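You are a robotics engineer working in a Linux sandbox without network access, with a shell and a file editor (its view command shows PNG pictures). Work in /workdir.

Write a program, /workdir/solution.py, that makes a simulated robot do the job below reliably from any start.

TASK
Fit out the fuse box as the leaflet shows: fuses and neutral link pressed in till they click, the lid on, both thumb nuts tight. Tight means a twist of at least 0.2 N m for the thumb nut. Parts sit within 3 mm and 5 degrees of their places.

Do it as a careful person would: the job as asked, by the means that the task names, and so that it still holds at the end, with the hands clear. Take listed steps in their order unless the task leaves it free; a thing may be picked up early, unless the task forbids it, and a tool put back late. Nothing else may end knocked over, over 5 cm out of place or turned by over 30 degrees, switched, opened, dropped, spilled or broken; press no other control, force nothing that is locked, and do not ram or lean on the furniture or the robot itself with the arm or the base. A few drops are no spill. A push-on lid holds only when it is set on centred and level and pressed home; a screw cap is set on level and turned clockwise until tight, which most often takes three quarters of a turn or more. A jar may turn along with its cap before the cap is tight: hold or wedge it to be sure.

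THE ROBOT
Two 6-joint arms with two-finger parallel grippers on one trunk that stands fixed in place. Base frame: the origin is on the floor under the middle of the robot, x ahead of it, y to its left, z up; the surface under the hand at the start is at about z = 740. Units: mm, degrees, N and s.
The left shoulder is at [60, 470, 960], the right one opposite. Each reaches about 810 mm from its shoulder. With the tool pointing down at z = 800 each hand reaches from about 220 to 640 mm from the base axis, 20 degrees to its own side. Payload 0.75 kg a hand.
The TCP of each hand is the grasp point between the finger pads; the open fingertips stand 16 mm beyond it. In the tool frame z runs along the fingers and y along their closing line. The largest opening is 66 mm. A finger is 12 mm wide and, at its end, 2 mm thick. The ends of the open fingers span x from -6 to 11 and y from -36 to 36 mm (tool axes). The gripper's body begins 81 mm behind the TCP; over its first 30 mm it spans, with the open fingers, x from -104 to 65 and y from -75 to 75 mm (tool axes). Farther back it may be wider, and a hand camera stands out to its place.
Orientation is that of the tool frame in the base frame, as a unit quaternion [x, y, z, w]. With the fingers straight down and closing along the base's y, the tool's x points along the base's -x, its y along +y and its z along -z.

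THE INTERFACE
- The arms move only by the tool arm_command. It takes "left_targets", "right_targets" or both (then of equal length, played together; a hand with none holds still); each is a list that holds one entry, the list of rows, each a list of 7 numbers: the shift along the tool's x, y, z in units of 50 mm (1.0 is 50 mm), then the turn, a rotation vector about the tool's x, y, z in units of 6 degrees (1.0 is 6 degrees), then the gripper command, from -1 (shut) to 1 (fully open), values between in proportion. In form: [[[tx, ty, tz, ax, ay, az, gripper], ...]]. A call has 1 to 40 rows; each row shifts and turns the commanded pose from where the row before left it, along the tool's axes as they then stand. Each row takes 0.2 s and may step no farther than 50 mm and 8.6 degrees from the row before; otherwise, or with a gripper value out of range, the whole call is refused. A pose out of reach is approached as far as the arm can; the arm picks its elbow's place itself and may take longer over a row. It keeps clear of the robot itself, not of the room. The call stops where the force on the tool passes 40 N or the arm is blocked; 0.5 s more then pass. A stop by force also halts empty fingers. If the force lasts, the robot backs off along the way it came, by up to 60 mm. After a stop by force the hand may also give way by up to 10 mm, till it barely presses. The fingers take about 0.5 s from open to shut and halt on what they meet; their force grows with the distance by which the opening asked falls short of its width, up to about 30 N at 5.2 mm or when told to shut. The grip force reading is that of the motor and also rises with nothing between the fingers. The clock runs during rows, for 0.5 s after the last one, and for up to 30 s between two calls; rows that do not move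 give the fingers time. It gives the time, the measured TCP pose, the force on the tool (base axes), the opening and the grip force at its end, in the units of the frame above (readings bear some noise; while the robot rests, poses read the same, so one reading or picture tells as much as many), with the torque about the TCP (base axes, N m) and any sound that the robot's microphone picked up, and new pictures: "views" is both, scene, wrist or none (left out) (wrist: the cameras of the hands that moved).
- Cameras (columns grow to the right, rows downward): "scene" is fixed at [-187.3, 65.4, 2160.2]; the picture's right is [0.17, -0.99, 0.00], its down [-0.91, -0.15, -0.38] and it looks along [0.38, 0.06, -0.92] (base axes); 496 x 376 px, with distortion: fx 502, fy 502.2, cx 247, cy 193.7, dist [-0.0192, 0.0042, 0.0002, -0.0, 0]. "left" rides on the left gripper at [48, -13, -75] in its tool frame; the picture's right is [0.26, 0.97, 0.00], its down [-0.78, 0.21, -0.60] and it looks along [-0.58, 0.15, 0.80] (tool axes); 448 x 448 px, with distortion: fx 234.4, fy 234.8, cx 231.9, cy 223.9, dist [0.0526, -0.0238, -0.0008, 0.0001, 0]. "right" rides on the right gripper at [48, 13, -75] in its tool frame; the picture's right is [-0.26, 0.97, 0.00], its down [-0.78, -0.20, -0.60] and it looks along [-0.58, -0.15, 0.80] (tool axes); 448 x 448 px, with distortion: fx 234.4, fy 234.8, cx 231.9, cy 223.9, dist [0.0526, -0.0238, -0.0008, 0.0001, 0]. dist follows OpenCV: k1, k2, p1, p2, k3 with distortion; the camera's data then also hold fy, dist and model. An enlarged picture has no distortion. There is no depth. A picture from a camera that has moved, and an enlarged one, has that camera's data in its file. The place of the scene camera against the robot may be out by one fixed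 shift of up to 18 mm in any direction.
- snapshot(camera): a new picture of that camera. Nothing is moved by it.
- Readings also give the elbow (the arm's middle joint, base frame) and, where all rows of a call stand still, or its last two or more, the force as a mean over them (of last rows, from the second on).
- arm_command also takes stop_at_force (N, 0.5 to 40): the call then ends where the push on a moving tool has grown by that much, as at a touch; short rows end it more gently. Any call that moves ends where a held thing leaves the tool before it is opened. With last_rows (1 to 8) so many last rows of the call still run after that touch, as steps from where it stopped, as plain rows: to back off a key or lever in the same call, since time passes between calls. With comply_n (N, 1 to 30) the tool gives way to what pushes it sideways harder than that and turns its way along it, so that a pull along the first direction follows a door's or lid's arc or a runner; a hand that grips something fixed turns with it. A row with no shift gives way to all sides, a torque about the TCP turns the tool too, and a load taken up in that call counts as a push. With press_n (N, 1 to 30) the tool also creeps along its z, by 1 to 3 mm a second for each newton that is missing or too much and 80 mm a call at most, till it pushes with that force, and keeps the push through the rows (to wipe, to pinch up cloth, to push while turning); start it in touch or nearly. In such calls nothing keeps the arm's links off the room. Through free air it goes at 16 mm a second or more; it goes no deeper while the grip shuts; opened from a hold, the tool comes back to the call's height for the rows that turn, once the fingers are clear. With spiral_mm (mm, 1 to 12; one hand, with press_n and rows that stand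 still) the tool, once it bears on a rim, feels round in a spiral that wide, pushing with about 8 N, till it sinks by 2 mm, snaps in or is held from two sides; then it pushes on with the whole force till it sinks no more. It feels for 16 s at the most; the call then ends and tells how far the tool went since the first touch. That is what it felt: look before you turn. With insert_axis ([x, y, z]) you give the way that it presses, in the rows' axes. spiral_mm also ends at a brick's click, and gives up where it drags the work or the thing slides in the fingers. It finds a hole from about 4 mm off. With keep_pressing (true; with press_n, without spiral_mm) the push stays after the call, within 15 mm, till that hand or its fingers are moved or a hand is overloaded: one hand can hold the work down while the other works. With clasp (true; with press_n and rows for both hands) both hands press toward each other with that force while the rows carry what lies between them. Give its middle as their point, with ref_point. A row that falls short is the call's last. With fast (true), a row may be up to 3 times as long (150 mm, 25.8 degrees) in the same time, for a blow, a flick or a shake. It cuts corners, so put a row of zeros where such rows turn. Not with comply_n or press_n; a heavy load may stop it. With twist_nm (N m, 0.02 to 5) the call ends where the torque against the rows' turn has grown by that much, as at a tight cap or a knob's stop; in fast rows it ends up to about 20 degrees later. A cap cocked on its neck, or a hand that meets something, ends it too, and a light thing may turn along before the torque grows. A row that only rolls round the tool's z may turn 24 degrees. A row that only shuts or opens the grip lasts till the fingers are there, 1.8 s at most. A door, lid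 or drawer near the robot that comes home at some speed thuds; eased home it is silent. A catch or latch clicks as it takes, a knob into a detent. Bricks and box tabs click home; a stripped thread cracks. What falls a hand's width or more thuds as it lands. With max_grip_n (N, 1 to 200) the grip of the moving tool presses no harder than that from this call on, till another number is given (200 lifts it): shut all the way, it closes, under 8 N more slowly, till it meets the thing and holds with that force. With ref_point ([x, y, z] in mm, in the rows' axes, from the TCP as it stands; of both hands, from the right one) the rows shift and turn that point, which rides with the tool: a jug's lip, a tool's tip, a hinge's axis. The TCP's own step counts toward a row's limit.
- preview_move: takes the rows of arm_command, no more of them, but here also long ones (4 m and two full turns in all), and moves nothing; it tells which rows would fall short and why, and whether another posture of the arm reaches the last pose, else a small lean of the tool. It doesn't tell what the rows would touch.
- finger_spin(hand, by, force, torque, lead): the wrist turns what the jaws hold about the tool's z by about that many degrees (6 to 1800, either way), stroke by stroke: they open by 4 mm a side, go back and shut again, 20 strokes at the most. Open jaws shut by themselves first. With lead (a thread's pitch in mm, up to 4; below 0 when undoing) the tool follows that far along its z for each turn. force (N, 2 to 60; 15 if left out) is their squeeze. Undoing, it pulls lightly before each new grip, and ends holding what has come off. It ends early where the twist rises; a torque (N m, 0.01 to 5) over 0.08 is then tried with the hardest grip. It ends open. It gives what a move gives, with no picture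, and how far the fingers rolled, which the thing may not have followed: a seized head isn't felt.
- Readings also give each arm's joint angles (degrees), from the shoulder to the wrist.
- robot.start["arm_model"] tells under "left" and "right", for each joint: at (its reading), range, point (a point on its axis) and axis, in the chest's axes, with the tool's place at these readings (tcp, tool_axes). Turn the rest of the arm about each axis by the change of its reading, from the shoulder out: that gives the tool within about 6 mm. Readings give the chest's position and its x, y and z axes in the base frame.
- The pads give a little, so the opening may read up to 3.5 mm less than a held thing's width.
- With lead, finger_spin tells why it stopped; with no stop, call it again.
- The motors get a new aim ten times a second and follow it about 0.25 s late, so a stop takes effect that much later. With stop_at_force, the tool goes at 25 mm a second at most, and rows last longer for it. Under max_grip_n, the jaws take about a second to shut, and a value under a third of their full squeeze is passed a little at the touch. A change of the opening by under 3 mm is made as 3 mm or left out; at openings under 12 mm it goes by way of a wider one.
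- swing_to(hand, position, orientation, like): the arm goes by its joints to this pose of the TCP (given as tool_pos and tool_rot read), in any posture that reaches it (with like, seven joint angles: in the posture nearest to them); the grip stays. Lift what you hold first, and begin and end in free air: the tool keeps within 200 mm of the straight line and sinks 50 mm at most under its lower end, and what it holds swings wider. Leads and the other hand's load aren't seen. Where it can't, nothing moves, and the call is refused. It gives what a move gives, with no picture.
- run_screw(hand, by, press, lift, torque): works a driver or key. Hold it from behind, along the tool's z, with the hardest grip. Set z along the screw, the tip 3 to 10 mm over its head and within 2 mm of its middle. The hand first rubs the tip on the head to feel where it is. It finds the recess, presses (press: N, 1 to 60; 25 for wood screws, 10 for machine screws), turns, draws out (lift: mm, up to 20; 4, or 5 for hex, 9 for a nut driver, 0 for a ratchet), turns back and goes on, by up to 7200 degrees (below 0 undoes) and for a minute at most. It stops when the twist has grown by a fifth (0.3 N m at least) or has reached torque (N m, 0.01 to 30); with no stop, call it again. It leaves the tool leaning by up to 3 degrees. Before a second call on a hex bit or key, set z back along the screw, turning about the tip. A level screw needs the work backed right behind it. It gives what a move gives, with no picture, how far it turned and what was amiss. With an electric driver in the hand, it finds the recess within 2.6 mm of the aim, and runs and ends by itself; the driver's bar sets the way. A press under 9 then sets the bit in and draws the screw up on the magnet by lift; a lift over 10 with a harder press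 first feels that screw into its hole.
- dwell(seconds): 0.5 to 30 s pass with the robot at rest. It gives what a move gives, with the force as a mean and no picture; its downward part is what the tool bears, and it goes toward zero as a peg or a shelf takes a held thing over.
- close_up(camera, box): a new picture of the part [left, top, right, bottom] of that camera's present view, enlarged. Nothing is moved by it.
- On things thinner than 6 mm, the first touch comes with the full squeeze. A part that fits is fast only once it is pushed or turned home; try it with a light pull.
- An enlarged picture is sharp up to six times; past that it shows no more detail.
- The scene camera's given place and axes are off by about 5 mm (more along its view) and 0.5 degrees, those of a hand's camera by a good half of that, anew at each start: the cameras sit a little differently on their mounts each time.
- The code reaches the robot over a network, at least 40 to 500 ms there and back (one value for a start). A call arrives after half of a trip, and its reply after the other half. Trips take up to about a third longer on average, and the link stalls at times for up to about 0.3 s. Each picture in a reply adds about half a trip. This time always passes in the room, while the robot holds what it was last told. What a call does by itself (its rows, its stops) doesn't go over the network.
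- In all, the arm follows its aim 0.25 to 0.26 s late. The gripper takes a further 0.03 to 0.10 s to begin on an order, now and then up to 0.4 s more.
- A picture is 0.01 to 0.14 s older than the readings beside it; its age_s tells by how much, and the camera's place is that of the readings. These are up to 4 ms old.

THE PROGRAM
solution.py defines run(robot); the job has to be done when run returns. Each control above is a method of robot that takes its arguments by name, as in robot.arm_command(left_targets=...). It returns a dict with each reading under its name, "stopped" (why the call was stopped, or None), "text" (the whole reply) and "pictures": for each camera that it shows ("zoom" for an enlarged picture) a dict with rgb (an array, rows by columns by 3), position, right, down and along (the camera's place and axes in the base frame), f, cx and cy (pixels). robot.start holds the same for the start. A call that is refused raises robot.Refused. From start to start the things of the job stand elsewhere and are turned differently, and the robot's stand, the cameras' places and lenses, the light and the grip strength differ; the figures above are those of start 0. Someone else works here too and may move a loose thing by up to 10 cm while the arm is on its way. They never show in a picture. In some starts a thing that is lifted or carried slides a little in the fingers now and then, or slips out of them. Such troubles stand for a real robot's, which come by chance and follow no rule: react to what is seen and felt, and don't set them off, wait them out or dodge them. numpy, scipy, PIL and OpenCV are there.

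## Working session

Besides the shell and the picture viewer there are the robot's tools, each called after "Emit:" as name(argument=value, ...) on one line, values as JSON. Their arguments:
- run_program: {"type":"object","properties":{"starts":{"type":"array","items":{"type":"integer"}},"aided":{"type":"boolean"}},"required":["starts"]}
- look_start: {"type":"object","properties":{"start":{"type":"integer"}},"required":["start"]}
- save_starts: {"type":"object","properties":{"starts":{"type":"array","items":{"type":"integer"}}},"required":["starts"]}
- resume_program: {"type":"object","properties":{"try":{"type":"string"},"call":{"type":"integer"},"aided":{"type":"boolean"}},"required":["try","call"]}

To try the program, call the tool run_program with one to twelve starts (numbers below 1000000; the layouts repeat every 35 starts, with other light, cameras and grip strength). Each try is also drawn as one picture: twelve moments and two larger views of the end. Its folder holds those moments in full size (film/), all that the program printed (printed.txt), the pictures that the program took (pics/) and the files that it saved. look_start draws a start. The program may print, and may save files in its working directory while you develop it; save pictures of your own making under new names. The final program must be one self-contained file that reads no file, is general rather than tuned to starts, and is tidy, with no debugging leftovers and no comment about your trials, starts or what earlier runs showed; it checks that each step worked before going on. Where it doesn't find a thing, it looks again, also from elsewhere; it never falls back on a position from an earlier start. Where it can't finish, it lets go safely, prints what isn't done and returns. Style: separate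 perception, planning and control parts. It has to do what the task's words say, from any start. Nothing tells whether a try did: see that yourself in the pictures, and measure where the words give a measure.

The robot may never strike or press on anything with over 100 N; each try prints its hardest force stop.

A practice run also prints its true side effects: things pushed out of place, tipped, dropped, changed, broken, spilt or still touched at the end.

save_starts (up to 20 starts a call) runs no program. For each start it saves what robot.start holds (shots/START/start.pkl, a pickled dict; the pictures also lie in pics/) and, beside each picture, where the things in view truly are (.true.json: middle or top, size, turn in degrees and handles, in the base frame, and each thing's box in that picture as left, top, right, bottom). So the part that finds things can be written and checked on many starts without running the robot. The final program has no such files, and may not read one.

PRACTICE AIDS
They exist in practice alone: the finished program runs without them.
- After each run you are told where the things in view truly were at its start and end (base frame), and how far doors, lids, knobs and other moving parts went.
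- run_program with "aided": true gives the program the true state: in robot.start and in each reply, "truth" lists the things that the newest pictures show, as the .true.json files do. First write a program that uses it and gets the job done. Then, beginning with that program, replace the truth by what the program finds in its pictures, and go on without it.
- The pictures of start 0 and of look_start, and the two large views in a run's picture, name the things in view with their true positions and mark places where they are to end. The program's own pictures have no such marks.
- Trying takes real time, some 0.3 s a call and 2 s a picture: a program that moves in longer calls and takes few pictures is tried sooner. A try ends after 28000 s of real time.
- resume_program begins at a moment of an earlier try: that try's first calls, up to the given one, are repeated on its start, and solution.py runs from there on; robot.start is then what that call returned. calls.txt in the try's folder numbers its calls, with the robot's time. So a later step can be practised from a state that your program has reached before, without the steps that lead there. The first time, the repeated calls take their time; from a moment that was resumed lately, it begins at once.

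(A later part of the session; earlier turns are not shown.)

```bash
cd /workdir && cat src/40_kinematics.py src/50_world.py
```

```text
# =====================================================================================
# Kinematics of one arm, as its motors read it. All functions take stacks of postures.
# =====================================================================================

REAL_JOINTS = [0, 1, 3, 4, 5, 6]


def about(axis, degrees):
    """Stack of rotations about the y (1) or z (2) axis."""
    c, s = np.cos(degrees * RAD), np.sin(degrees * RAD)
    R = np.zeros(np.shape(degrees) + (3, 3))
    i, j = (axis + 1) % 3, (axis + 2) % 3
    R[..., axis, axis], R[..., i, i], R[..., j, j], R[..., j, i], R[..., i, j] = 1, c, c, s, -s
    return R


class Kinematics:
    def __init__(self, start, side):
        model = start["arm_model"][side]
        points = np.array(model["point"])
        self.range = np.array(model["range"])[REAL_JOINTS]
        self.sense = np.sign(model["axis"][0][2])
        self.shoulder = points[1] + start["chest position"]
        upper = points[3] - points[1]
        self.upper = np.linalg.norm(upper)
        self.crank = np.degrees(np.arctan2(60, 300))
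        self.fore = np.linalg.norm(points[5] - points[3])
        self.hand = np.linalg.norm(np.array(model["tcp"]) - points[5])

    def chain(self, q):
        """The elbow, the wrist, the tool's pose and the six joint axes."""
        q = np.asarray(q, float)
        base = about(2, self.sense * q[..., 0])
        fore = base @ about(1, q[..., 1] + q[..., 2])
        rolled = fore @ about(2, self.sense * q[..., 3])
        R = rolled @ about(1, q[..., 4]) @ about(2, self.sense * q[..., 5])
        elbow = self.shoulder + self.upper * (base @ about(1, q[..., 1] + self.crank))[..., 2]
        wrist = elbow + self.fore * fore[..., 2]
        T = np.zeros(q.shape[:-1] + (4, 4))
        T[..., :3, :3], T[..., :3, 3], T[..., 3, 3] = R, wrist + self.hand * R[..., 2], 1
        axes = np.stack([self.sense * base[..., 2], base[..., 1], base[..., 1],
                         self.sense * fore[..., 2], rolled[..., 1], self.sense * R[..., 2]], axis=-2)
        return elbow, wrist, T, axes

    def forward(self, q):
        return self.chain(q)[2]

    def jacobian(self, q):
        """The tool's nudge for a degree of each joint."""
        elbow, wrist, T, axes = self.chain(q)
        points = np.array([self.shoulder, self.shoulder, elbow, wrist, wrist, wrist])
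        return np.vstack([np.cross(axes, T[:3, 3] - points).T * RAD, axes.T])

    def weight(self, q):
        """Roughly the torque of the arm's own weight on each joint, in N m."""
        elbow, wrist, T, axes = self.chain(q)
        masses = ((0.3 * self.shoulder + 0.7 * elbow, 0.8, 1), ((elbow + wrist) / 2, 0.75, 2),
                  (apply(T, (-10, 0, -110)), 0.9, 5))
        points = np.array([self.shoulder, self.shoulder, elbow, wrist, wrist, wrist])
        return sum(np.cross(axes, place - points)[:, 2] * -0.00981 * mass * (np.arange(6) <= last)
                   for place, mass, last in masses)

    def inverse(self, T):
        """Joint angles with the elbow up and the wrist bent down; NaN where the pose is out of reach."""
        R = T[..., :3, :3]
        x, y, z = np.moveaxis(T[..., :3, 3] - self.hand * R[..., 2] - self.shoulder, -1, 0)
        distance = np.sqrt(x * x + y * y + z * z)
        with np.errstate(invalid="ignore"):
            bend = np.arccos((distance ** 2 - self.upper ** 2 - self.fore ** 2) / (2 * self.upper * self.fore))
        lean = (np.arctan2(np.hypot(x, y), z)
                - np.arctan2(self.fore * np.sin(bend), self.upper + self.fore * np.cos(bend))) / RAD
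        swing, slope = np.arctan2(y, x) / RAD, lean + bend / RAD
        W = np.swapaxes(about(2, swing) @ about(1, slope), -1, -2) @ R
        return np.stack([self.sense * swing, lean - self.crank, bend / RAD + self.crank,
                         self.sense * np.arctan2(W[..., 1, 2], W[..., 0, 2]) / RAD,
                         np.arccos(np.clip(W[..., 2, 2], -1, 1)) / RAD,
                         self.sense * np.arctan2(W[..., 2, 1], -W[..., 2, 0]) / RAD], axis=-1)


# =====================================================================================
# Perception, third layer: one Kalman filter over the poses of tools, cameras and things.
# =====================================================================================

class Belief:
    """The joint covariance of the nudges by which all frames may be wrong."""

    def __init__(self):
        self.covariance = np.zeros((0, 0))
        self.frames = []

    def admit(self, frame, covariance):
        first = len(self.covariance)
        self.covariance = block_diag(self.covariance, covariance)
        self.frames.append(frame)
        return slice(first, len(self.covariance))

    def rewrite(self, rows, slopes, noise):
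        """Replaces some of the errors by a linear function of all of them, plus fresh noise."""
        cross = slopes @ self.covariance
        self.covariance[rows], self.covariance[:, rows] = cross, cross.T
        self.covariance[rows, rows] = cross @ slopes.T + noise

    def learn(self, slopes, information, pull):
        """Takes in a measurement, in information form, of the nudge that slopes describes."""
        cross = self.covariance @ slopes.T
        gain = cross @ np.linalg.inv(np.eye(6) + information @ slopes @ cross)
        narrowed = self.covariance - gain @ information @ cross.T
        self.covariance = (narrowed + narrowed.T) / 2
        for frame in self.frames:
            frame.correct(gain[frame.rows] @ pull)


class Frame:
    """A pose on a parent frame; without a parent it is given in the base frame."""

    def __init__(self, belief, local, covariance, parent=None):
        self.belief, self.local, self.parent = belief, local, parent
        self.rows = belief.admit(self, covariance)

    @property
    def pose(self):
        return self.local if self.parent is None else self.parent.pose @ self.local

    def slopes(self):
        """The nudge of the pose, in base axes, for each error in the belief."""
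        J = np.zeros((6, len(self.belief.covariance)))
        if self.parent is None:
            J[:, self.rows] = np.eye(6)
            return J
        R = self.parent.pose[:3, :3]
        J[:, self.rows] = reframe(R)
        return J + lever(R @ self.local[:3, 3]) @ self.parent.slopes()

    def seen_from(self, other):
        """The pose in another frame, and its slopes."""
        if other is None:
            return self.pose, self.slopes()
        A, B = other.pose, self.pose
        return inv(A) @ B, reframe(A[:3, :3].T) @ (self.slopes() - lever(B[:3, 3] - A[:3, 3]) @ other.slopes())

    def correct(self, change):
        self.local = nudge(self.local, change)

    def ride(self, parent):
        """Changes the parent and keeps the pose."""
        self.local, slopes = self.seen_from(parent)
        self.parent = parent
        self.belief.rewrite(self.rows, slopes, 0)

    def put(self, parent, local, covariance):
        """Forgets what was known and starts afresh."""
        self.parent, self.local = parent, local
        self.belief.rewrite(self.rows, np.zeros((6, len(self.belief.covariance))), covariance)

    def doubt(self, covariance):
        self.belief.covariance[self.rows, self.rows] += covariance


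class Tool(Frame):
    """Where a hand truly is: the motors' readings with an offset for each joint, and a small remainder
    that changes from place to place."""

    REMAINDER = spread(1.0, 0.25)

    def __init__(self, belief, kinematics, posture):
        self.kinematics, self.posture, self.known_at = kinematics, posture, kinematics.forward(posture)
        self.offsets, self.remainder = np.zeros(6), np.zeros(6)
        super().__init__(belief, None, block_diag(spread(0.6, 0.9, 1.2, 1.5, 2.5, 1.5), self.REMAINDER))

    @property
    def pose(self):
        return nudge(self.kinematics.forward(self.posture + self.offsets), self.remainder)

    def slopes(self):
        J = np.zeros((6, len(self.belief.covariance)))
        J[:, self.rows] = np.c_[self.kinematics.jacobian(self.posture + self.offsets), np.eye(6)]
        return J

    def correct(self, change):
        self.offsets, self.remainder = self.offsets + change[:6], self.remainder + change[6:]

    def doubt(self, covariance):
        super().doubt(block_diag(np.zeros((6, 6)), covariance))

    def read(self, posture):
        """Takes a new reading; the farther the hand has gone, the less is known of the remainder."""
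        self.posture, T = posture, self.kinematics.forward(posture)
        distance = np.linalg.norm(between(self.known_at, T) * (1, 1, 1, 3, 3, 3))
        if distance > 10:
            kept = np.exp(-(distance / 130) ** 2)
            rows = slice(self.rows.start + 6, self.rows.stop)
            self.belief.rewrite(rows, kept * np.eye(len(self.belief.covariance))[rows], (1 - kept ** 2) * self.REMAINDER)
            self.remainder, self.known_at = kept * self.remainder, T

    def reading_for(self, T):
        """The posture that the motors have to read for the hand to be truly at T."""
        return self.kinematics.inverse(nudge(T, -self.remainder)) - self.offsets


class Thing(Frame):
    def __init__(self, belief, kind):
        super().__init__(belief, np.eye(4), np.zeros((6, 6)))
        self.kind, self.shape = kind, kind.shape
        self.known, self.seat, self.failed_grips = False, None, []

    def rest(self):
        """Takes in that the thing lies on the table."""
        information = np.diag(np.square([0, 0, 1 / 0.3, 1 / 0.15, 1 / 0.15, 0]))
        self.belief.learn(self.slopes(), information, information @ between(self.pose, self.kind.settled(self.pose)))
        self.local = self.kind.settled(self.local)


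SEARCH_ORDER = ([LEAFLET], [RACK], [BOX], [GREEN_COVER], [YELLOW_COVER], [LID], [LINK], [NUT] * 2, [FUSE] * 3,
                [WIDE_GROMMET, NARROW_GROMMET, NARROW_GROMMET])
SEEN, SURE, FEW_POINTS, SURPRISE = 0.4, 0.6, 25, 20.0


class World:
    def __init__(self):
        self.belief = Belief()
        self.groups = [[Thing(self.belief, kind) for kind in kinds] for kinds in SEARCH_ORDER]
        self.things = sum(self.groups, []) + [Thing(self.belief, PARTITION) for _ in RACK_SLOTS]
        self.box, self.rack = self.all(BOX)[0], self.all(RACK)[0]
        self.overhead = Frame(self.belief, np.eye(4), np.zeros((6, 6)))
        self.table = None

    def all(self, kind):
        return [thing for thing in self.things if thing.kind is kind]

    def bodies(self, but=()):
        return [(thing.shape, thing.pose) for thing in self.things if thing.known and thing not in but]

    def match(self, view, camera, frame, shape, others, leeway=np.zeros((6, 6))):
        """Looks for a frame's shape in a picture. leeway is a covariance by which it may have moved."""
        guess, slopes = frame.seen_from(camera)
        own = slopes[:, frame.rows][:, :6]
        covariance = 2.5 * slopes @ self.belief.covariance @ slopes.T + own @ leeway @ own.T + spread(0.7, 0.5)
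        into = inv(camera.pose)
        return search(view, shape, guess, covariance, [(other, into @ T) for other, T in others])

    def accept(self, view, camera, frame, shape, fit, allow=None):
        """Lets the filter learn from a fit, which can be no truer than the shape that was fitted. If the fit
        is a surprise, allow is called first, to widen the doubt that can explain it."""
        middle = apply(fit.pose, shape.centre)
        distance, ray = np.linalg.norm(middle), unit(middle)
        flaw = 0.25 / shape.radius
        floor = spread(0.15 + 0.4 * distance / view.f, flaw / RAD)
        floor[:3, :3] += np.outer(ray, ray) * (flaw * distance) ** 2
        arm = lever(fit.pose[:3, 3] - middle)
        soften = np.linalg.inv(np.eye(6) + fit.information @ arm @ floor @ arm.T)
        guess, slopes = frame.seen_from(camera)
        information = soften @ fit.information
        pull = information @ between(guess, fit.pose) + soften @ fit.pull
        expected = information + information @ slopes @ self.belief.covariance @ slopes.T @ information
        if allow and pull @ np.linalg.solve(expected + 1e-6 * np.eye(6), pull) > SURPRISE:
            allow()
        self.belief.learn(slopes, information, pull)

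    def locate(self, view, camera, thing, hands=(), leeway=None):
        """The best fit of a thing in a picture. With a leeway it is also sought where it may have shifted to."""
        others = self.bodies(but=[thing]) + list(hands)
        fit = self.match(view, camera, thing, thing.shape, others)
        if leeway is not None and fit.count >= FEW_POINTS and fit.support < SURE:
            moved = self.match(view, camera, thing, thing.shape, others, leeway)
            if moved.count >= FEW_POINTS and moved.merit > fit.merit + 0.06:
                return moved
        return fit

    def update(self, view, camera, thing, fit, leeway=None):
        """Learns from a fit of a thing. A surprise is put down to the leeway, or for the box to the arm."""
        def allow():
            if thing is not self.box:
                thing.doubt(spread(2, 2) if leeway is None else leeway)
            elif camera.parent:
                camera.parent.doubt(spread(2, 0.5))

        self.accept(view, camera, thing, thing.shape, fit, allow)

    def observe(self, view, camera, thing, hands=(), leeway=None):
        """Updates a thing from a picture. True if it was seen, False if it is missing, None if it is out of
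        sight. Without a leeway the thing is only a landmark, and is passed over unless it is clearly seen."""
        fit = self.locate(view, camera, thing, hands, leeway)
        if fit.count < FEW_POINTS:
            return None
        least = 0.75 * SEEN if thing is self.box else 1.3 * SEEN if leeway is None else SEEN
        if fit.support >= least:
            self.update(view, camera, thing, fit, leeway)
        return fit.support >= least

    def recognise(self, view, camera, thing, hands, fit):
        """Tells whether a loose thing lies otherwise than a fit says: the other way up, or, if the fit is
        doubtful, anywhere else in the picture."""
        others, into, kind = self.bodies(but=[thing]), inv(camera.pose), thing.kind
        rivals = [(kind.settled(camera.pose @ fit.pose @ flip), 0.02) for flip in kind.flips]
        if fit.support < SURE:
            rivals += [(T, 0.08) for T in Finder(top_view([view])).find([kind], others) if T is not None]
        best, most = None, 0.0
        for T, lead in rivals:
            rival = refine(view, thing.shape, into @ T, into @ T, spread(2, 2),
                           [(shape, into @ place) for shape, place in others + list(hands)])
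            if rival.count >= FEW_POINTS and rival.support > max(SEEN, fit.support + lead, most):
                best, most = rival.pose, rival.support
        if best is not None:
            self.spot(thing, camera, best)
        return best is not None

    def discover(self, top, camera):
        """Looks for the things that aren't known in a top view that was made from a camera's pictures."""
        finder = Finder(top)
        for group in self.groups:
            missing = [thing for thing in group if not thing.known]
            for thing, T in zip(missing, finder.find([t.kind for t in missing], self.bodies()) if missing else ()):
                if T is not None:
                    self.spot(thing, camera, inv(camera.pose) @ T)
        return finder

    def spot(self, thing, camera, local):
        """Takes in a thing that was found on the table, at a pose in the camera's frame."""
        ray = unit(local[:3, 3])
        covariance = spread(1.5, 3.0)
        covariance[:3, :3] += np.outer(ray, ray) * 200.0 ** 2
        thing.put(camera, local, covariance)
        thing.ride(None)
        thing.rest()
        thing.known = True
        if thing is self.rack:
            for partition, y in zip(self.all(PARTITION), RACK_SLOTS):
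                if not partition.known and partition.parent is None:
                    partition.put(thing, shift(0, y, 6), spread(1.5, 0.7, 0.3, 3, 0.3, 0.7))
                    partition.known = True
```

```bash
cd /workdir && cat src/55_planner.py
```

```text
# =====================================================================================
# Planning: which hand takes a thing by which grip, where it puts it, and by what path.
# =====================================================================================

SIDES = ("left", "right")
DOWN = np.diag([-1.0, 1.0, -1.0])
MARGINS = np.array([1, 3, 6, 10, 16])
FINGER_COSTS, BODY_COSTS = np.array([np.inf, 5, 1.5, 0.3, 0, 0]), np.array([np.inf, np.inf, 12, 3, 1, 0])
MOVE_COST = 8.0


class Gripper:
    """The room that a gripper takes, in the tool's frame."""

    SECTIONS = ((16, -3, 10, 0, 2), (-25, -16, 18, 3, 18.5), (-43, -25, 29, 5, 25), (-75, -25, 27, 6, 26))
    BRACKET = ((-25, -83), (-40, -83), (-104, -92), (-116, -113), (-74, -135), (14, -131), (14, -98))
    BODY = [block(21, 75, (-99, -74), FINGER), block((20, 64), 26, (-96, -68), FINGER),
            Solid([(x, y, z) for x, z in BRACKET for y in (-26, 26)], FINGER), block(38, 38, (-245, -130), FINGER)]

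    def __init__(self):
        finger = self.fingers(0)
        self.finger = np.vstack([finger[0].skin(5), finger[1].skin(10), finger[2].skin(14)])
        body = np.vstack([solid.skin(16 if solid.points[:, 2].min() < -140 else 10) for solid in self.BODY])
        self.body = body[np.min([solid.distance(body) for solid in self.BODY], axis=0) > -1]

    def fingers(self, gap):
        return [Solid([(x, s * (gap / 2 + y), z) for z, x0, x1, y0, y1 in pair for x in (x0, x1) for y in (y0, y1)], FINGER)
                for s in (1, -1) for pair in zip(self.SECTIONS, self.SECTIONS[1:])]

    def finger_points(self, gap):
        one = self.finger + (0, gap / 2, 0)
        return np.vstack([one, one * (1, -1, 1)])

    def points(self, gap):
        return np.vstack([self.finger_points(gap), self.body])

    def solids(self, gap):
        return self.fingers(gap) + self.BODY


GRIPPER = Gripper()


class Terrain:
    """The heights over the table of (solids, pose) pairs, widened by each of the margins, and such pairs
    aloft, which may also be passed beneath."""

    CORNER, SIZE = np.array([-200.0, -1000.0]), np.array([1200, 2000])

    def __init__(self, bodies, aloft=()):
        self.heights, self.aloft = np.zeros(self.SIZE, np.int16), aloft
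        for solids, T in bodies:
            for solid in solids:
                self.draw(solid, shift(*-self.CORNER, -TABLE_Z) @ T)
        layers = [self.heights]
        for more in np.diff(MARGINS, prepend=0):
            layers.append(cv2.dilate(layers[-1], disc(more)) + np.int16(more))
        self.layers = np.stack(layers[1:], axis=-1).reshape(-1, len(MARGINS))

    def draw(self, solid, T):
        corners = apply(T, solid.points)
        cells = np.clip(corners[:, :2].round().astype(np.int32), 0, self.SIZE - 1).astype(np.int32)
        low, high = cells.min(axis=0), cells.max(axis=0) + 1
        mask = cv2.fillConvexPoly(np.zeros(high - low, np.uint8), cv2.convexHull((cells - low)[:, ::-1].copy()), 1)
        x, y = np.ogrid[low[0]:high[0], low[1]:high[1]]
        top = np.full(mask.shape, corners[:, 2].max())
        for a, b, c, d in solid.planes @ inv(T):
            if c > 0.3:
                top = np.minimum(top, -(a * x + b * y + d) / c)
        window = self.heights[low[0]:high[0], low[1]:high[1]]
        window[:] = np.maximum(window, np.round(top) * mask)

    def level(self, poses, points):
        """For each pose, how many of the margins all of its points keep."""
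        poses = np.reshape(poses, (-1, 4, 4))
        mapped = (shift(*-self.CORNER, -TABLE_Z) @ poses).astype(np.float32)
        columns, levels = np.c_[points, np.ones(len(points))].T.astype(np.float32), np.zeros(len(poses), int)
        for first in range(0, len(poses), 500):
            x, y, z = (mapped[first:first + 500, k] @ columns for k in range(3))
            cells = (np.clip(x + 0.5, 0, self.SIZE[0] - 1).astype(np.int32) * self.SIZE[1]
                     + np.clip(y + 0.5, 0, self.SIZE[1] - 1).astype(np.int32))
            levels[first:first + 500] = (self.layers[cells] <= z[..., None]).all(axis=1).sum(axis=1)
        for (solids, T), k in itertools.product(self.aloft, np.flatnonzero(levels)):
            local = apply(inv(T) @ poses[k], points)
            levels[k] = min(levels[k], np.sum(min(solid.distance(local).min() for solid in solids) > 2 * MARGINS))
        return levels

    def room(self, outline):
        """How far each cell is from the table's outline and from anything that stands on it."""
        table = cv2.fillConvexPoly(np.zeros(self.SIZE, np.uint8), (outline - self.CORNER)[:, ::-1].astype(np.int32), 1)
        return cv2.distanceTransform(table * (self.heights == 0), cv2.DIST_L2, 5)


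def strain(q):
    """The cost of postures: it grows toward the ends of the joints' ranges and is infinite close to them."""
    values = np.stack([q[..., 1], -q[..., 1], -q[..., 2], q[..., 2], np.abs(q[..., 3]), -q[..., 4], q[..., 4],
                       np.abs(q[..., 5])], axis=-1)
    easy, hard, limit = np.array([(50, 64, 66.5), (70, 95, 95), (-62, -33, -30), (150, 168, 168), (70, 150, 150),
                                  (-32, -14, -12), (105, 120, 120), (125, 163, 163)]).T
    share = np.maximum((values - easy) / (hard - easy), 0)
    return np.where(np.all(values <= limit, axis=-1), 4 * np.square(share).sum(axis=-1), np.inf)


class Move:
    """A hand carries a thing by a grip to a target pose: its seat, a place on the table, or one in the air,
    where the other hand takes it over by the grip onward."""

    def __init__(self, cost, side, grip, target, final=False, onward=None):
        self.cost, self.side, self.grip, self.target, self.final, self.onward = cost, side, grip, target, final, onward


class Planner:
    def __init__(self, world, arms):
        self.world, self.arms = world, arms
        self.stands = [([block((-200, 118), 480, (-220, -115), FINGER), lathe(0, 0, ((-115, 100), (60, 100)), FINGER)],
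                        pose(arm.shoulder)) for arm in arms.values()]

    def terrain(self, but=(), more=(), aloft=()):
        return Terrain([(shape.solids, T) for shape, T in self.world.bodies(but)] + self.stands + list(more), aloft)

    def tool_costs(self, side, tools, gaps, terrain, rise=40.0):
        """The cost of standing at tool poses, and of rising from them, with the fingers open by gaps."""
        arm = self.arms[side]
        costs = strain(arm.inverse(tools))
        costs[~np.isfinite(arm.inverse(shift(z=rise) @ tools)[:, 2])] = np.inf
        alive = np.isfinite(costs)
        costs[alive] += BODY_COSTS[terrain.level(tools[alive], GRIPPER.body)]
        for gap in np.unique(gaps):
            alive = np.isfinite(costs) & (gaps == gap)
            costs[alive] += FINGER_COSTS[terrain.level(tools[alive], GRIPPER.finger_points(gap))]
        return costs

    def hold_costs(self, side, poses, grips, terrain, fitting=False):
        """The cost of holding a thing at each pose (rows) by each grip (columns)."""
        tools = np.asarray(poses)[:, None] @ np.array([grip.pose for grip in grips])
        lean = np.degrees(np.arccos(np.clip(-tools[..., 2, 2], -1, 1)))
        own = np.array([grip.cost if grip.fits or not fitting else np.inf for grip in grips])
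        costs = np.where((np.abs(tools[..., 2, 1]) < 0.2) & (lean < 63), own + (1 + fitting) * (lean / 33) ** 2, np.inf)
        gaps = np.array([grip.to_leave if fitting else grip.to_take for grip in grips])
        alive = np.isfinite(costs)
        costs[alive] += self.tool_costs(side, tools[alive], np.broadcast_to(gaps, alive.shape)[alive], terrain)
        return costs

    def fit_costs(self, side, seat, goals, grips, terrain):
        """Like hold_costs, for leading a thing into a seat by the better of its two ways in."""
        costs = self.hold_costs(side, goals, grips, terrain, True)
        if not seat.half:
            return costs
        slanted = [self.hold_costs(side, np.array(goals) @ seat.way_in(end, 0)[4], grips, terrain, True) for end in SIGNS]
        return (costs + np.minimum(*slanted)) / 2

    def approaches(self, side, thing, grips, terrain):
        """The cost of picking a thing up by each grip, and the tool's pose for it in the thing's frame.
        A small thing on the table may be approached askew, as the closing fingers square it up."""
        middle = apply(thing.pose, thing.shape.centre)
        skews = np.array((0, -14, 14) if thing.parent is None and thing.shape.radius < 60 else (0,))
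        poses = np.array([shift(*middle) @ turn(z=skew) @ shift(*-middle) @ thing.pose for skew in skews])
        costs = self.hold_costs(side, poses, grips, terrain) + 0.4 * np.abs(skews)[:, None]
        costs += [5 * sum(np.allclose(grip.pose[:3, 2:], other.pose[:3, 2:], atol=0.1) for other in thing.failed_grips)
                  for grip in grips]
        return costs.min(axis=0), inv(thing.pose) @ poses[costs.argmin(axis=0)] @ np.array([grip.pose for grip in grips])

    def spare_places(self, kind, terrain, count=24):
        """Poses on free parts of the table, as near as may be to where both hands reach, and their costs."""
        spots = np.array(list(itertools.product(range(220, 620, 10), range(-400, 640, 10))))
        room = terrain.room(self.world.table)
        lies = [turn(z=yaw) @ pose(-apply(rest, kind.shape.centre) * (1, 1, 0)) @ rest
                for rest, headings in kind.rests if headings for yaw in range(0, 360, 30)]
        spare = []
        for lie in lies:
            cells = (spots - terrain.CORNER)[:, None] + 5 * np.unique(np.round(apply(lie, kind.hull)[:, :2] / 5), axis=0)
            spare.append(room[tuple(cells.astype(int).transpose(2, 0, 1))].min(axis=1))
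        costs = np.where(np.array(spare) > 15, 35 / np.maximum(spare, 1), np.inf)
        order = costs.min(axis=0) + np.abs(spots[:, 1]) / 100 + np.abs(spots[:, 0] - 300) / 150
        poses, pose_costs = [], []
        for _ in range(count):
            best = np.argmin(order)
            if np.isfinite(order[best]):
                order[np.linalg.norm(spots - spots[best], axis=1) < 42] = np.inf
                for k in np.flatnonzero(np.isfinite(costs[:, best])):
                    poses.append(shift(*spots[best], TABLE_Z) @ lies[k])
                    pose_costs.append(costs[k, best])
        return np.reshape(poses, (-1, 4, 4)), np.array(pose_costs)

    def resting_place(self, side, thing, grip):
        """A pose on the table at which a held thing can be left."""
        terrain = self.terrain([thing])
        places, costs = self.spare_places(thing.kind, terrain)
        costs = costs + self.hold_costs(side, places, [grip], terrain)[:, 0]
        if not np.isfinite(costs).any():
            raise Trouble(f"there is no place to put the {thing.kind.name} down")
        return places[costs.argmin()]

    def next_move(self, thing, seat, terrain, held=None, later=None):
        """The first move of the cheapest way to bring a thing to its seat, or None. held is the (side, grip)
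        by which it is held already; later is the terrain at the time of the last move, if that differs."""
        grips = thing.kind.grips
        goals = [self.world.box.pose @ seat.pose @ twin for twin in thing.kind.twins]

        def taking(ground):
            if held:
                return {side: np.array([0 if (side, grip) == held else np.inf for grip in grips]) for side in SIDES}
            return {side: self.approaches(side, thing, grips, ground)[0] for side in SIDES}

        later = later or terrain
        fits = {side: self.fit_costs(side, seat, goals, grips, later) for side in SIDES}
        moves = self.cheapest(taking(later), fits, grips, goals, final=True)
        if not (moves and moves[0].cost < 2 * MOVE_COST):
            moves += (self.handover if thing.kind is PARTITION else self.relay)(thing.kind, taking(terrain), fits, later)
        return min(moves, key=lambda move: move.cost, default=None)

    @staticmethod
    def cheapest(takes, leaves, grips, targets, final=False):
        """The best move of each hand that has one, the cheapest first."""
        moves = []
        for side in SIDES:
            total = takes[side] + leaves[side] + MOVE_COST
            if total.size and np.isfinite(total.min()):
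                target, grip = np.unravel_index(total.argmin(), total.shape)
                moves.append(Move(total.min(), side, grips[grip], targets[target], final))
        return sorted(moves, key=lambda move: move.cost)

    def relay(self, kind, takes, fits, terrain):
        """Moves to a place on the table from which the seat is reached in one or two more."""
        places, place_costs = self.spare_places(kind, terrain)
        if not len(places):
            return []
        holds = {side: self.hold_costs(side, places, kind.grips, terrain) for side in SIDES}
        onward = {side: fits[side].min(axis=0) for side in SIDES}
        for _ in range(2):
            to_go = place_costs + MOVE_COST + np.min([(holds[side] + onward[side]).min(axis=1) for side in SIDES], axis=0)
            leaves = {side: holds[side] + to_go[:, None] for side in SIDES}
            onward = {side: np.minimum(onward[side], leaves[side].min(axis=0)) for side in SIDES}
        return self.cheapest(takes, leaves, kind.grips, places)

    def handover(self, kind, takes, fits, terrain):
        """Moves to a place in the air, where the other hand takes the thing over."""
        places = np.array([shift(x, y, TABLE_Z + 150) @ turn(z=yaw) @ turn(y=pitch) for x in (260, 330) for y in (-50, 0, 50)
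                           for yaw in range(0, 360, 30) for pitch in (-20, -10, 0, 10, 20)])
        holds = {side: self.hold_costs(side, places, kind.grips, terrain) for side in SIDES}
        ways = np.array([grip.pose[:3, 2] for grip in kind.grips])
        moves = []
        for giver, taker in (SIDES, SIDES[::-1]):
            ends = takes[giver][:, None] + fits[taker].min(axis=0) + np.where(ways @ ways.T < 0.35, 0, np.inf)
            pairs = np.argwhere(np.isfinite(ends))
            between_ends = holds[giver][:, pairs[:, 0]] + holds[taker][:, pairs[:, 1]]
            totals = ends[tuple(pairs.T)] + between_ends.min(axis=0) + 2 * MOVE_COST
            for k in np.argsort(totals)[:np.isfinite(totals).sum()]:
                first, second = (kind.grips[index] for index in pairs[k])
                if self.hands_apart(first, second):
                    moves.append(Move(totals[k], giver, first, places[between_ends[:, k].argmin()], onward=second))
                    break
        return moves

    @staticmethod
    def hands_apart(first, second):
        for one, other in ((first, second), (second, first)):
            T = inv(other.pose) @ one.pose
            body, fingers = apply(T, GRIPPER.body), apply(T, GRIPPER.finger_points(one.to_take))
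            if any(solid.distance(body).min() < 18 for solid in GRIPPER.BODY):
                return False
            if any(solid.distance(fingers).min() < 9 for solid in GRIPPER.solids(other.to_take)):
                return False
        return True

    def viewpoints(self, side, mount, point, distance, terrain, way=-EZ):
        """Tool poses from which the hand's camera, looking about a given way, has a point above the fingers in
        its picture; the best first."""
        away = unit((point - self.arms[side].shoulder) * (1, 1, 0))
        sight = unit(mount[:3, 2] + 0.8 * EZ)
        tools, costs = [], []
        for outward, yaw, raised in itertools.product((0, 20, 40, 60), range(0, 360, 30), (0, 15, 30)):
            R = rot(outward * np.cross(away, EZ)) @ rot(yaw * EZ) @ DOWN @ rot(raised * EY)
            tools.append(pose(point - R @ (mount[:3, 3] + distance * sight), R))
            costs.append((angle(R @ sight, way) / 20) ** 2 + (angle(R[:, 2], way) / 40) ** 2)
        tools = np.array(tools)
        costs = np.array(costs) + self.tool_costs(side, tools, np.full(len(tools), 66), terrain, 0)
        costs[terrain.level(tools, GRIPPER.points(66)) < len(MARGINS)] = np.inf
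        return tools[np.argsort(costs)[:np.isfinite(costs).sum()]]

    def raised(self, side, q, rise):
        """The posture with the tool higher by rise, and drawn toward the shoulder if need be."""
        arm = self.arms[side]
        T = arm.forward(q)
        inward = unit((arm.shoulder - T[:3, 3]) * (1, 1, 0))
        for pull in range(0, 200, 10) if rise > 0 else ():
            higher = arm.inverse(pose(pull * inward + rise * EZ) @ T)
            if higher[2] > min(q[2], 35) and higher[4] > 8 and np.abs(higher - q)[[3, 5]].max() < 70:
                return np.clip(higher, arm.range[:, 0] + 5, arm.range[:, 1] - 5)
        return q

    def path(self, side, first, last, points, terrain):
        """Postures, a row apart, that lead points on the tool clear of the terrain."""
        arm = self.arms[side]
        lowest = [apply(arm.forward(q), points)[:, 2].min() - TABLE_Z for q in (first, last)]
        needed = terrain.level(arm.forward(np.array([first, last])), points).min()
        best = (-1, None)
        far = np.linalg.norm((arm.forward(first) - arm.forward(last))[:2, 3]) > 60
        for height in (0, 60, 100, 130, 170, 220, 300)[2 * int(far):]:
            corners = [first, self.raised(side, first, height - lowest[0]), self.raised(side, last, height - lowest[1]), last]
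            fine = np.vstack([np.linspace(a, b, 2 + int(4 * np.abs(b - a).max())) for a, b in zip(corners, corners[1:])])
            tools = arm.forward(fine)
            turns = Rotation.from_matrix(tools[:, :3, :3])
            rows = np.cumsum(np.r_[0, np.maximum(np.linalg.norm(np.diff(tools[:, :3, 3], axis=0), axis=1) / 36,
                                                 (turns[1:] * turns[:-1].inv()).magnitude() / RAD / 6.8)])
            level = terrain.level(tools[np.unique(np.searchsorted(rows, np.arange(0, rows[-1], 0.3)))], points).min(initial=needed)
            if level > best[0]:
                steps = np.r_[0.35, 0.7, np.ones(max(int(np.ceil(rows[-1])) - 2, 0)), 0.65, 0.3]
                marks = np.cumsum(steps) / steps.sum() * rows[-1]
                best = (level, np.array([np.interp(marks, rows, joint) for joint in fine.T]).T)
            if level >= needed:
                break
        return best[1]
```

```bash
cd /workdir && cat src/60_drive.py src/65_hand.py
```

```text
# =====================================================================================
# Control, first layer: one arm's motors. Postures here are the ones that the motors read.
# =====================================================================================

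ROW_SHIFT, ROW_TURN, CALL_ROWS = 50.0, 6.0, 40
FULL_GAP, FULL_SQUEEZE = 66.0, 200.0


def read_tool(reply, side):
    return pose(reply[side + "_tool_pos"], Rotation.from_quat(reply[side + "_tool_rot"]).as_matrix())


class Trouble(Exception):
    """A step didn't go as planned."""


class Drive:
    """Leads the joints through postures. A joint trails its command by an amount that depends on the way
    it turns; that lag is predicted, learnt from each free move and added to the command. The joints are
    springs, so a push is made by commanding them beyond where they are held."""

    DEGREES_PER_NM = np.array([0.67, 0.216, 0.25, 0.9, 0.6, 2.0])

    def __init__(self, robot, side, readers):
        self.robot, self.side, self.readers = robot, side, readers
        self.kinematics = Kinematics(robot.start, side)
        self.command, self.jaws, self.push, self.burden = None, 1.0, np.zeros(3), 0.0
        self.learnt = np.zeros((2, 6))
        self.clicks = 0
        self.read(robot.start)

    def take(self, reply):
        """Passes a reply on to all who read it, for an arm at rest creeps too."""
        for reader in self.readers:
            reader.read(reply)
        return reply

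    def read(self, reply):
        self.reply = reply
        self.tool = read_tool(reply, self.side)
        self.posture = self.kinematics.inverse(self.tool)
        if not np.isfinite(self.posture).all():
            self.posture = np.array(reply[self.side + "_joint angles"])[REAL_JOINTS]
        self.gap = reply[self.side + "_finger_gap"]
        self.twist = -self.tool[:3, 2] @ reply[self.side + "_torque"]
        self.clicks += any(sound in str(reply.get("heard")) for sound in ("snap", "click"))

    def lag(self, q, way, push=np.zeros(3)):
        """Command less posture for joints that turn backward (-1), turn forward (1) or rest (0)."""
        weight = self.kinematics.weight(q)
        middle = np.array([0, -0.2, 0, 0, 0, 0]) - weight * (0, 0.11, 0.125, 0.6, 0, 0)
        half = np.array([0.17, 0.16, 0, 0.18, 0.22, 0.2]) + np.abs(weight) * (0, 0.09, 0.13, 0, 0, 0)
        give = self.DEGREES_PER_NM * ((push + self.burden * EZ) @ self.kinematics.jacobian(q)[:3]) / RAD / 1000
        return middle + give + self.learnt.mean(axis=0) + way * (half + (self.learnt[1] - self.learnt[0]) / 2)

    def anchor(self):
        """Makes the commanded pose known again, by asking for the pose that the hand has."""
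        T = self.kinematics.forward(self.posture + self.lag(self.posture, 0))
        try:
            self.take(self.robot.swing_to(hand=self.side, position=T[:3, 3].tolist(),
                                          orientation=Rotation.from_matrix(T[:3, :3]).as_quat().tolist(),
                                          like=list(self.reply[self.side + "_joint angles"])))
        except self.robot.Refused:
            T = self.tool
        self.command, self.push = T, np.zeros(3)

    def send(self, commands, **options):
        """Plays commanded poses, a row each, or more where they are far apart."""
        rows, last = [], self.command
        for T in commands:
            start, step = last, between(last, T)
            count = int(max(np.linalg.norm(step[:3]) / 48, np.linalg.norm(step[3:]) / 8.3)) + 1
            for k in range(count):
                before, last = last, nudge(start, step * (k + 1) / count)
                row = inv(before) @ last
                rows.append([*(row[:3, 3] / ROW_SHIFT).tolist(), *(rotvec(row[:3, :3]) / ROW_TURN).tolist(), self.jaws])
        self.command = None
        for first in range(0, len(rows), CALL_ROWS):
            reply = self.take(self.robot.arm_command(**{self.side + "_targets": [rows[first:first + CALL_ROWS]]}, **options))
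            if reply["stopped"]:
                self.push = np.zeros(3)
                raise Trouble(reply["stopped"])
        self.command = last

    def follow(self, path, pushes=None):
        """Goes through the postures of a path and comes to rest at the last: in free air, or with a push
        for each of them. A push that is left from before dies away."""
        if self.command is None:
            self.anchor()
        path, free = np.asarray(path), pushes is None and not self.push.any()
        if pushes is None:
            pushes = np.linspace(self.push, np.zeros(3), len(path) + 1)[1:]
        steps = np.diff(np.vstack([self.posture, path]), axis=0)
        moved = np.abs(steps).sum(axis=0) > 0.02
        ways = np.sign(steps) * moved
        aims = [q + self.lag(q, way, force) for q, way, force in zip(path, ways, pushes)]
        aims += [aims[-1], path[-1] + self.lag(path[-1], 0, pushes[-1])]
        self.push = pushes[-1]
        self.send(self.kinematics.forward(np.clip(aims, *(self.kinematics.range + (1, -1)).T)))
        missed = path[-1] - self.posture
        if free and np.abs(missed).max() > 2.2:
            self.command = None
            raise Trouble(f"the {self.side} arm was held up")
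        if free and np.abs(missed).max() < 1.5:
            for edge, way in enumerate(SIGNS):
                self.learnt[edge] += np.clip(missed, -0.4, 0.4) * np.where(ways[-1] == way, 0.55, 0.25) * moved

    def roll(self, degrees, pace, **options):
        """Turns the last joint alone, by at most pace degrees a row. Tells whether it went all the way."""
        if self.command is None:
            self.anchor()
        count, last = int(abs(degrees) / pace) + 1, self.command @ turn(z=degrees)
        rows, self.command = [[0, 0, 0, 0, 0, degrees / count / ROW_TURN, self.jaws]] * count, None
        if not self.take(self.robot.arm_command(**{self.side + "_targets": [rows]}, **options))["stopped"]:
            self.command = last
        return self.command is not None

    def set_jaws(self, gap, squeeze=FULL_SQUEEZE):
        """Opens or shuts the fingers with the arm at rest."""
        if self.command is None:
            self.anchor()
        self.jaws = float(np.clip(2 * gap / FULL_GAP - 1, -1, 1))
        self.send([self.command] * 2, max_grip_n=squeeze)


# =====================================================================================
# Control, second layer: a hand that goes to true poses and looks at things.
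# =====================================================================================

ROLL_LIMIT = 160.0


class Hand:
    def __init__(self, robot, side, world, hands):
        self.robot, self.side = robot, side
        self.drive = Drive(robot, side, hands)
        self.tool = Tool(world.belief, self.drive.kinematics, self.drive.posture)
        self.mount = inv(self.drive.tool) @ View(robot.start["pictures"][side]).pose
        self.camera = Frame(world.belief, self.mount, spread(2.5, 0.4), self.tool)
        self.load, self.grip, self.parked, self.watching = None, None, False, False
        hands.append(self)

    def read(self, reply):
        self.drive.read(reply)
        self.tool.read(self.drive.posture)

    @property
    def pose(self):
        return self.tool.pose

    def bulk(self):
        """Points of the gripper and its load, in the tool's frame."""
        points = GRIPPER.points(self.drive.gap)
        return points if self.load is None else np.vstack([points, apply(self.load.local, self.load.kind.hull)])

    def solids(self):
        """The gripper, the forearm and the load as (solids, pose) pairs."""
        elbow, wrist = self.drive.kinematics.chain(self.drive.posture)[:2]
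        forearm = Solid([end + corner for end in (elbow, wrist) for corner in itertools.product((-32, 32), repeat=3)], FINGER)
        load = [(self.load.shape.solids, self.load.pose)] if self.load else []
        return [(GRIPPER.solids(self.drive.gap), self.pose), ([forearm], np.eye(4)), *load]

    def carry(self, thing, grip=None):
        self.load, self.grip = thing, grip or self.grip
        self.drive.burden = thing.kind.weight if thing else 0.0

    def reaches(self, poses):
        low, high = (self.drive.kinematics.range + (1.5, -1.5)).T
        postures = self.tool.reading_for(poses)
        return np.all((postures > low) & (postures < high), axis=-1) & (postures[..., 2] > 24)

    def follow(self, path, pushes=None):
        if not np.isfinite(path).all():
            raise Trouble("out of reach")
        self.parked = self.watching = False
        self.drive.follow(path, pushes)

    def trace(self, poses, pushes=None):
        """Goes through poses, a row each. With pushes, which may be zero, it expects to be held back."""
        path = self.tool.reading_for(np.array(poses))
        if np.abs(np.diff(np.vstack([self.drive.posture, path]), axis=0)).max() > 25:
            raise Trouble("the wrist would flip")
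        self.follow(path, pushes)

    def line(self, T, step=6.0, push=None, least=1):
        """Goes straight to a pose; a downward push grows on the way."""
        start = self.pose
        change = between(start, T)
        count = int(max(np.linalg.norm(change[:3]) / step, np.linalg.norm(change[3:]) / 4, least - 1)) + 1
        self.trace([nudge(start, change * (k + 1) / count) for k in range(count)],
                   None if push is None else np.linspace(self.drive.push, -push * EZ, count + 1)[1:])

    def settle(self, T, within, tries=3):
        """Goes to a pose in free air, again and again until it is there."""
        for _ in range(tries):
            miss = between(self.pose, T)
            if np.linalg.norm(miss * (1, 1, 0.4, 0.5, 0.5, 0.5)) < within:
                break
            self.line(T)

    def above(self, T):
        return self.pose[2, 3] - T[2, 3]

    def lower(self, T, stride=18.0):
        """Goes down onto a pose in stages. Tells whether the way was free."""
        stages = max(1, int(round(self.above(T) / stride)))
        for left in np.linspace(self.above(T), 0, stages + 1)[1:]:
            self.line(shift(z=left) @ T, 5.0)
            if self.above(T) - left > 5:
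                return False
        return True

    def ease(self):
        """Takes the push off and stays."""
        self.line(self.pose, push=0, least=3)

    def open(self, gap):
        if abs(self.drive.gap - gap) > 1.5 or self.drive.jaws < -0.99:
            self.drive.set_jaws(gap)

    def shut(self, squeeze=FULL_SQUEEZE):
        self.drive.set_jaws(0, squeeze)
        return self.drive.gap

    def holds(self):
        return self.drive.gap > max(self.grip.width - 6, 0.3)

    def roll(self, degrees, pace=23.0, **options):
        return self.drive.roll(degrees, pace, **options)

    def roll_room(self, T=None):
        """How far the hand can roll clockwise from a pose, or from where it is."""
        posture = self.drive.posture if T is None else self.tool.reading_for(T)
        return ROLL_LIMIT - self.drive.kinematics.sense * posture[5]

    def picture(self):
        view = View(self.robot.snapshot(camera=self.side)["pictures"][self.side])
        view.pose = self.camera.pose
        view.hidden = silhouette(view, [(finger_shape(self.drive.gap), inv(self.camera.local))], 8)
        return view

    def fingers(self):
        return finger_shape(self.drive.gap), self.pose
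```

```bash
cd /workdir && sed -n 1,260p src/70_job.py
```

```text
# =====================================================================================
# The job: the leaflet's steps, each done, checked and, if need be, done again.
# =====================================================================================

ON_TABLE, IN_HAND, IN_SEAT = spread(9, 9, 0.2, 0.2, 0.2, 12), spread(3, 0.4, 4, 1, 11, 0.8), spread(2, 2, 6, 3, 3, 2)
ROUND_NUT, NUT_GAP, TIGHT = pose((0, 0, 6.5 + TIP[2]), DOWN), 46.0, 0.4


class Job:
    def __init__(self, robot):
        self.robot, self.world = robot, World()
        readers = []
        self.hands = {side: Hand(robot, side, self.world, readers) for side in SIDES}
        self.planner = Planner(self.world, {side: hand.drive.kinematics for side, hand in self.hands.items()})
        self.done, self.upset = [], False

    # ---- getting about

    def terrain(self, hand):
        """What a hand and its load have to keep clear of."""
        other = self.other(hand)
        return self.planner.terrain([hand.load, other.load], aloft=[] if other.parked else other.solids())

    def travel(self, hand, T, terrain):
        last = hand.tool.reading_for(T) + hand.tool.offsets
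        if not np.isfinite(last).all():
            raise Trouble("out of reach")
        path = self.planner.path(hand.side, hand.drive.posture + hand.tool.offsets, last, hand.bulk(), terrain)
        hand.follow(path - hand.tool.offsets)

    def clear_above(self, hand, T, terrain, pulls=(0,)):
        """The pose, raised until the hand and its load have room all round, and drawn toward the shoulder by
        the first of the pulls that brings it within reach."""
        inward = unit((hand.drive.kinematics.shoulder - T[:3, 3]) * (1, 1, 0))
        poses = np.array([[pose(pull * inward + rise * EZ) @ T for pull in pulls] for rise in range(0, 150, 5)])
        reached = hand.reaches(poses)
        poses = poses[np.arange(len(poses)), reached.argmax(axis=1)][reached.any(axis=1)]
        if not len(poses):
            raise Trouble("out of reach")
        return poses[np.argmax(np.minimum(terrain.level(poses, hand.bulk()), 4))]

    def go_above(self, hand, T):
        terrain = self.terrain(hand)
        self.travel(hand, self.clear_above(hand, T, terrain, range(0, 70, 5)), terrain)

    def withdraw(self, hand):
        """Lifts the hand straight up until it has room."""
        hand.line(self.clear_above(hand, shift(z=20) @ hand.pose, self.planner.terrain([hand.load])), 8.0)

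    def park(self, hand):
        """Takes a hand out to its side, clear of the other arm and of the scene camera's view."""
        if not hand.parked:
            sign = 1 if hand.side == "left" else -1
            arm = hand.drive.kinematics
            q = arm.inverse(pose((220, 760 * sign, 1100), rot(60 * sign * EZ) @ DOWN))
            q[5] = np.clip(hand.drive.posture[5], -90, 90)
            self.travel(hand, arm.forward(q), self.terrain(hand))
            hand.parked = True

    def other(self, hand):
        return self.hands[SIDES[hand.side == "left"]]

    # ---- looking

    def fingers(self):
        return [hand.fingers() for hand in self.hands.values() if not hand.parked]

    def look(self, hand, thing, leeway):
        """Takes a picture and updates the box and a thing from it. Tells whether the thing was seen.
        If the other hand is watching, that has the first say."""
        watched = self.other(hand).watching and self.look(self.other(hand), thing, 2 * leeway)
        view = hand.picture()
        for landmark in [self.world.box, *(lid for lid in self.world.all(LID) if lid.seat)]:
            self.world.observe(view, hand.camera, landmark, self.fingers())
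        return self.world.observe(view, hand.camera, thing, self.fingers(), None if watched else leeway) or watched

    def watch(self, hand, target):
        """Posts the other hand where it sees the face of a plate that the holding hand sees only edge on."""
        watcher, middle = self.other(hand), apply(target, hand.load.shape.centre) + 25 * EZ
        across = target[:3, 1] * np.sign(target[:3, 1] @ (middle - watcher.drive.kinematics.shoulder))
        terrain = self.terrain(watcher)
        for T in self.planner.viewpoints(watcher.side, watcher.mount, middle, 250, terrain, unit(across - 0.7 * EZ))[:1]:
            watcher.open(FULL_GAP)
            self.travel(watcher, T, terrain)
            watcher.watching = True

    def examine(self, hand, thing):
        """Has a close look at a thing that is to be picked up. Tells whether it lies as was thought."""
        world, view, before = self.world, hand.picture(), thing.pose
        world.observe(view, hand.camera, world.box, self.fingers())
        fit = world.locate(view, hand.camera, thing, self.fingers(), ON_TABLE)
        if thing.parent is None and world.recognise(view, hand.camera, thing, self.fingers(), fit):
            return False
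        if fit.count < FEW_POINTS or fit.support < SEEN:
            raise Trouble(f"the {thing.kind.name} isn't where it was")
        world.update(view, hand.camera, thing, fit, ON_TABLE)
        for other in world.things:
            gap = np.linalg.norm((other.pose - thing.pose)[:2, 3]) - other.shape.radius - thing.shape.radius
            if other.known and other is not thing and other.kind.grips and other.seat is None and gap < 15:
                world.observe(view, hand.camera, other, self.fingers())
        return np.linalg.norm(between(before, thing.pose)) < 14

    def overhead_view(self):
        """The table from above, joined from enlarged pictures of the scene camera."""
        whole = View(self.robot.snapshot(camera="scene")["pictures"]["scene"])
        points = np.array([(x, y, TABLE_Z) for x in range(200, 741, 20) for y in range(-470, 771, 20)])
        pixels = whole.project(apply(inv(whole.pose), points))
        pixels, size = pixels[whole.shows(pixels, 0)], whole.size * whole.f / 1500
        views = [whole]
        for left in np.arange(pixels[:, 0].min(), pixels[:, 0].max(), size[0] - 3):
            rows = pixels[(pixels[:, 0] >= left) & (pixels[:, 0] < left + size[0]), 1]
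            for upper in np.arange(rows.min(), rows.max(), size[1] - 3):
                corner = np.minimum((left, upper), whole.size - size)
                reply = self.robot.close_up(camera="scene", box=np.r_[corner, corner + size].astype(int).tolist())
                views.append(View(reply["pictures"]["zoom"]))
        return top_view(views)

    def survey(self):
        """Checks from above that the loose things are where they were, and finds those that aren't."""
        world = self.world
        for hand in self.hands.values():
            self.park(hand)
        top = self.overhead_view()
        if world.table is None:
            world.overhead.put(None, top.pose, spread(12, 0.5))
        top.pose = world.overhead.pose
        for thing in world.things:
            if thing.known and thing.parent is None and thing is not world.box:
                thing.known = world.observe(top, world.overhead, thing, leeway=ON_TABLE) is not False
        finder = world.discover(top, world.overhead)
        if world.table is None:
            corners = top.rays(cv2.convexHull(cv2.findNonZero(finder.table))[:, 0]) * top.f
            world.table = apply(top.pose, corners)[:, :2].astype(np.float32)

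    def calibrate(self, hand, thing, looks):
        """Ties a hand, its camera and the scene camera together by looking at a thing from several sides."""
        self.park(self.other(hand))
        terrain, rolls = self.planner.terrain(), []
        for T in self.planner.viewpoints(hand.side, hand.mount, apply(thing.pose, thing.shape.centre), 270, terrain):
            roll = hand.tool.reading_for(T)[5]
            if len(rolls) < looks and all(abs(roll - other) > 70 for other in rolls):
                rolls.append(roll)
                hand.open(FULL_GAP - 15 * len(rolls))
                self.travel(hand, T, terrain)
                view, fingers = hand.picture(), hand.fingers()
                fit = self.world.match(view, hand.camera, hand.tool, fingers[0], ())
                if fit.support > SEEN:
                    self.world.accept(view, hand.camera, hand.tool, fingers[0], fit)
                self.world.observe(view, hand.camera, thing, [hand.fingers()])
                for near in self.world.things:
                    if near.known and near is not thing and near.kind is not LEAFLET:
                        self.world.observe(view, hand.camera, near, [hand.fingers()])

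    # ---- handling

    def take(self, hand, thing, grip):
        """Picks a thing up. Returns with an empty hand if it doesn't lie as the plan supposed."""
        self.park(self.other(hand))
        approach = self.planner.approaches(hand.side, thing, [grip], self.planner.terrain([thing]))[1][0]
        hand.open(grip.to_take)
        self.go_above(hand, shift(z=25) @ thing.pose @ approach @ shift(z=-55))
        if not self.examine(hand, thing):
            return
        top = apply(thing.pose, thing.shape.points)[:, 2].max()
        rise = top + 9 - apply(thing.pose @ approach, TIP)[2]
        hand.line(shift(z=rise) @ thing.pose @ approach, 12.0)
        if not self.examine(hand, thing):
            return self.withdraw(hand)
        hand.settle(shift(z=rise) @ thing.pose @ approach, 2.0)
        thing.failed_grips.append(grip)
        if not hand.lower(thing.pose @ approach):
            raise Trouble(f"something is in the way of the fingers at the {thing.kind.name}")
        hand.settle(thing.pose @ approach, 1.3, 2)
        self.grasp(hand, thing, grip)
        thing.failed_grips.clear()
        self.withdraw(hand)

    def grasp(self, hand, thing, grip):
        """Shuts the fingers on a thing, which they centre and square up."""
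        offset = between(inv(grip.pose), inv(hand.pose) @ thing.pose)
        if not -5 < hand.shut() - grip.width < 2.5 or hand.drive.gap < 0.3:
            raise Trouble(f"the fingers didn't close on the {thing.kind.name}")
        thing.put(hand.tool, nudge(inv(grip.pose), offset * (1, 0, 1, 0, 1, 0)), spread(1.0, 0.6, 1.0, 1.5, 2.0, 1.2))
        hand.carry(thing, grip)

    def check_load(self, hand):
        """Looks at how the thing sits in the fingers now."""
        thing = hand.load
        if not hand.holds():
            raise Trouble(f"the {thing.kind.name} has left the fingers")
        pivot = lever(thing.local[:3, 3] - TIP + 6 * EZ)
        thing.doubt(pivot @ spread(0.3, 0.1, 0.3, 0.2, 0.6, 0.2) @ pivot.T)
        return self.look(hand, thing, pivot @ IN_HAND @ pivot.T)

    def release(self, hand, gap, parent):
        thing = hand.load
        thing.ride(parent)
        hand.carry(None)
        hand.open(gap)
        return thing

    def put_down(self, hand, target):
        """Sets the held thing down on the table."""
        thing = hand.load
        self.go_above(hand, shift(z=30) @ target @ inv(thing.local))
        self.check_load(hand)
        T = target @ inv(thing.local)
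        if not hand.lower(shift(z=6) @ T, 22.0):
            raise Trouble("the place on the table isn't free")
        hand.line(shift(z=-3.5) @ T, 2.5, 0)
        self.release(hand, hand.grip.to_take, None)
        thing.doubt(spread(1.5, 1.5, 3, 4, 4, 2))
        thing.rest()
        self.withdraw(hand)

    def hand_over(self, giver, move):
        """Passes the held thing to the other hand."""
        thing, taker, grip = giver.load, self.other(giver), move.onward
        self.travel(giver, move.target @ inv(thing.local), self.terrain(giver))
        self.check_load(giver)
        giver.settle(move.target @ inv(thing.local), 3.0)
        taker.open(grip.to_take + 6)
        poses = np.array([thing.pose @ grip.pose @ shift(z=-back) for back in (150, 120, 90)])
        self.travel(taker, poses[taker.reaches(poses).argmax()], self.terrain(taker))
        taker.line(thing.pose @ grip.pose @ shift(z=-75), 16.0)
        for back in (28, 0):
            if not self.look(taker, thing, IN_HAND):
                raise Trouble(f"the {thing.kind.name} can't be seen in the other hand")
            taker.line(thing.pose @ grip.pose @ shift(z=-back), 9.0)
        taker.settle(thing.pose @ grip.pose, 1.2)
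        self.grasp(taker, thing, grip)
        giver.carry(None)
        giver.open(20)
        giver.line(giver.pose @ shift(z=-70), 12.0)
        self.park(giver)

    def fit(self, hand, seat, target):
        """Brings the held thing into its seat."""
        thing, box = hand.load, self.world.box
        local = min((seat.pose @ twin for twin in thing.kind.twins),
                    key=lambda T: np.linalg.norm(between(box.pose @ T, target)[3:]))

        def goal(offset=np.eye(4)):
            """The tool's pose for the thing to be at an offset from its seat, by what is known now."""
            return box.pose @ local @ offset @ inv(thing.local)

        def miss():
            return inv(box.pose @ local) @ thing.pose

        if thing.kind is NUT:
            local = local @ turn(z=2 * ROLL_LIMIT - hand.roll_room(goal()))
            self.catch_thread(hand, seat, goal)
            self.release(hand, hand.grip.to_take, box)
        else:
            if thing.kind is PARTITION and not self.other(hand).watching:
                self.go_above(hand, goal(shift(z=seat.entry + 25)))
                self.watch(hand, target)
            clicks = hand.drive.clicks
```

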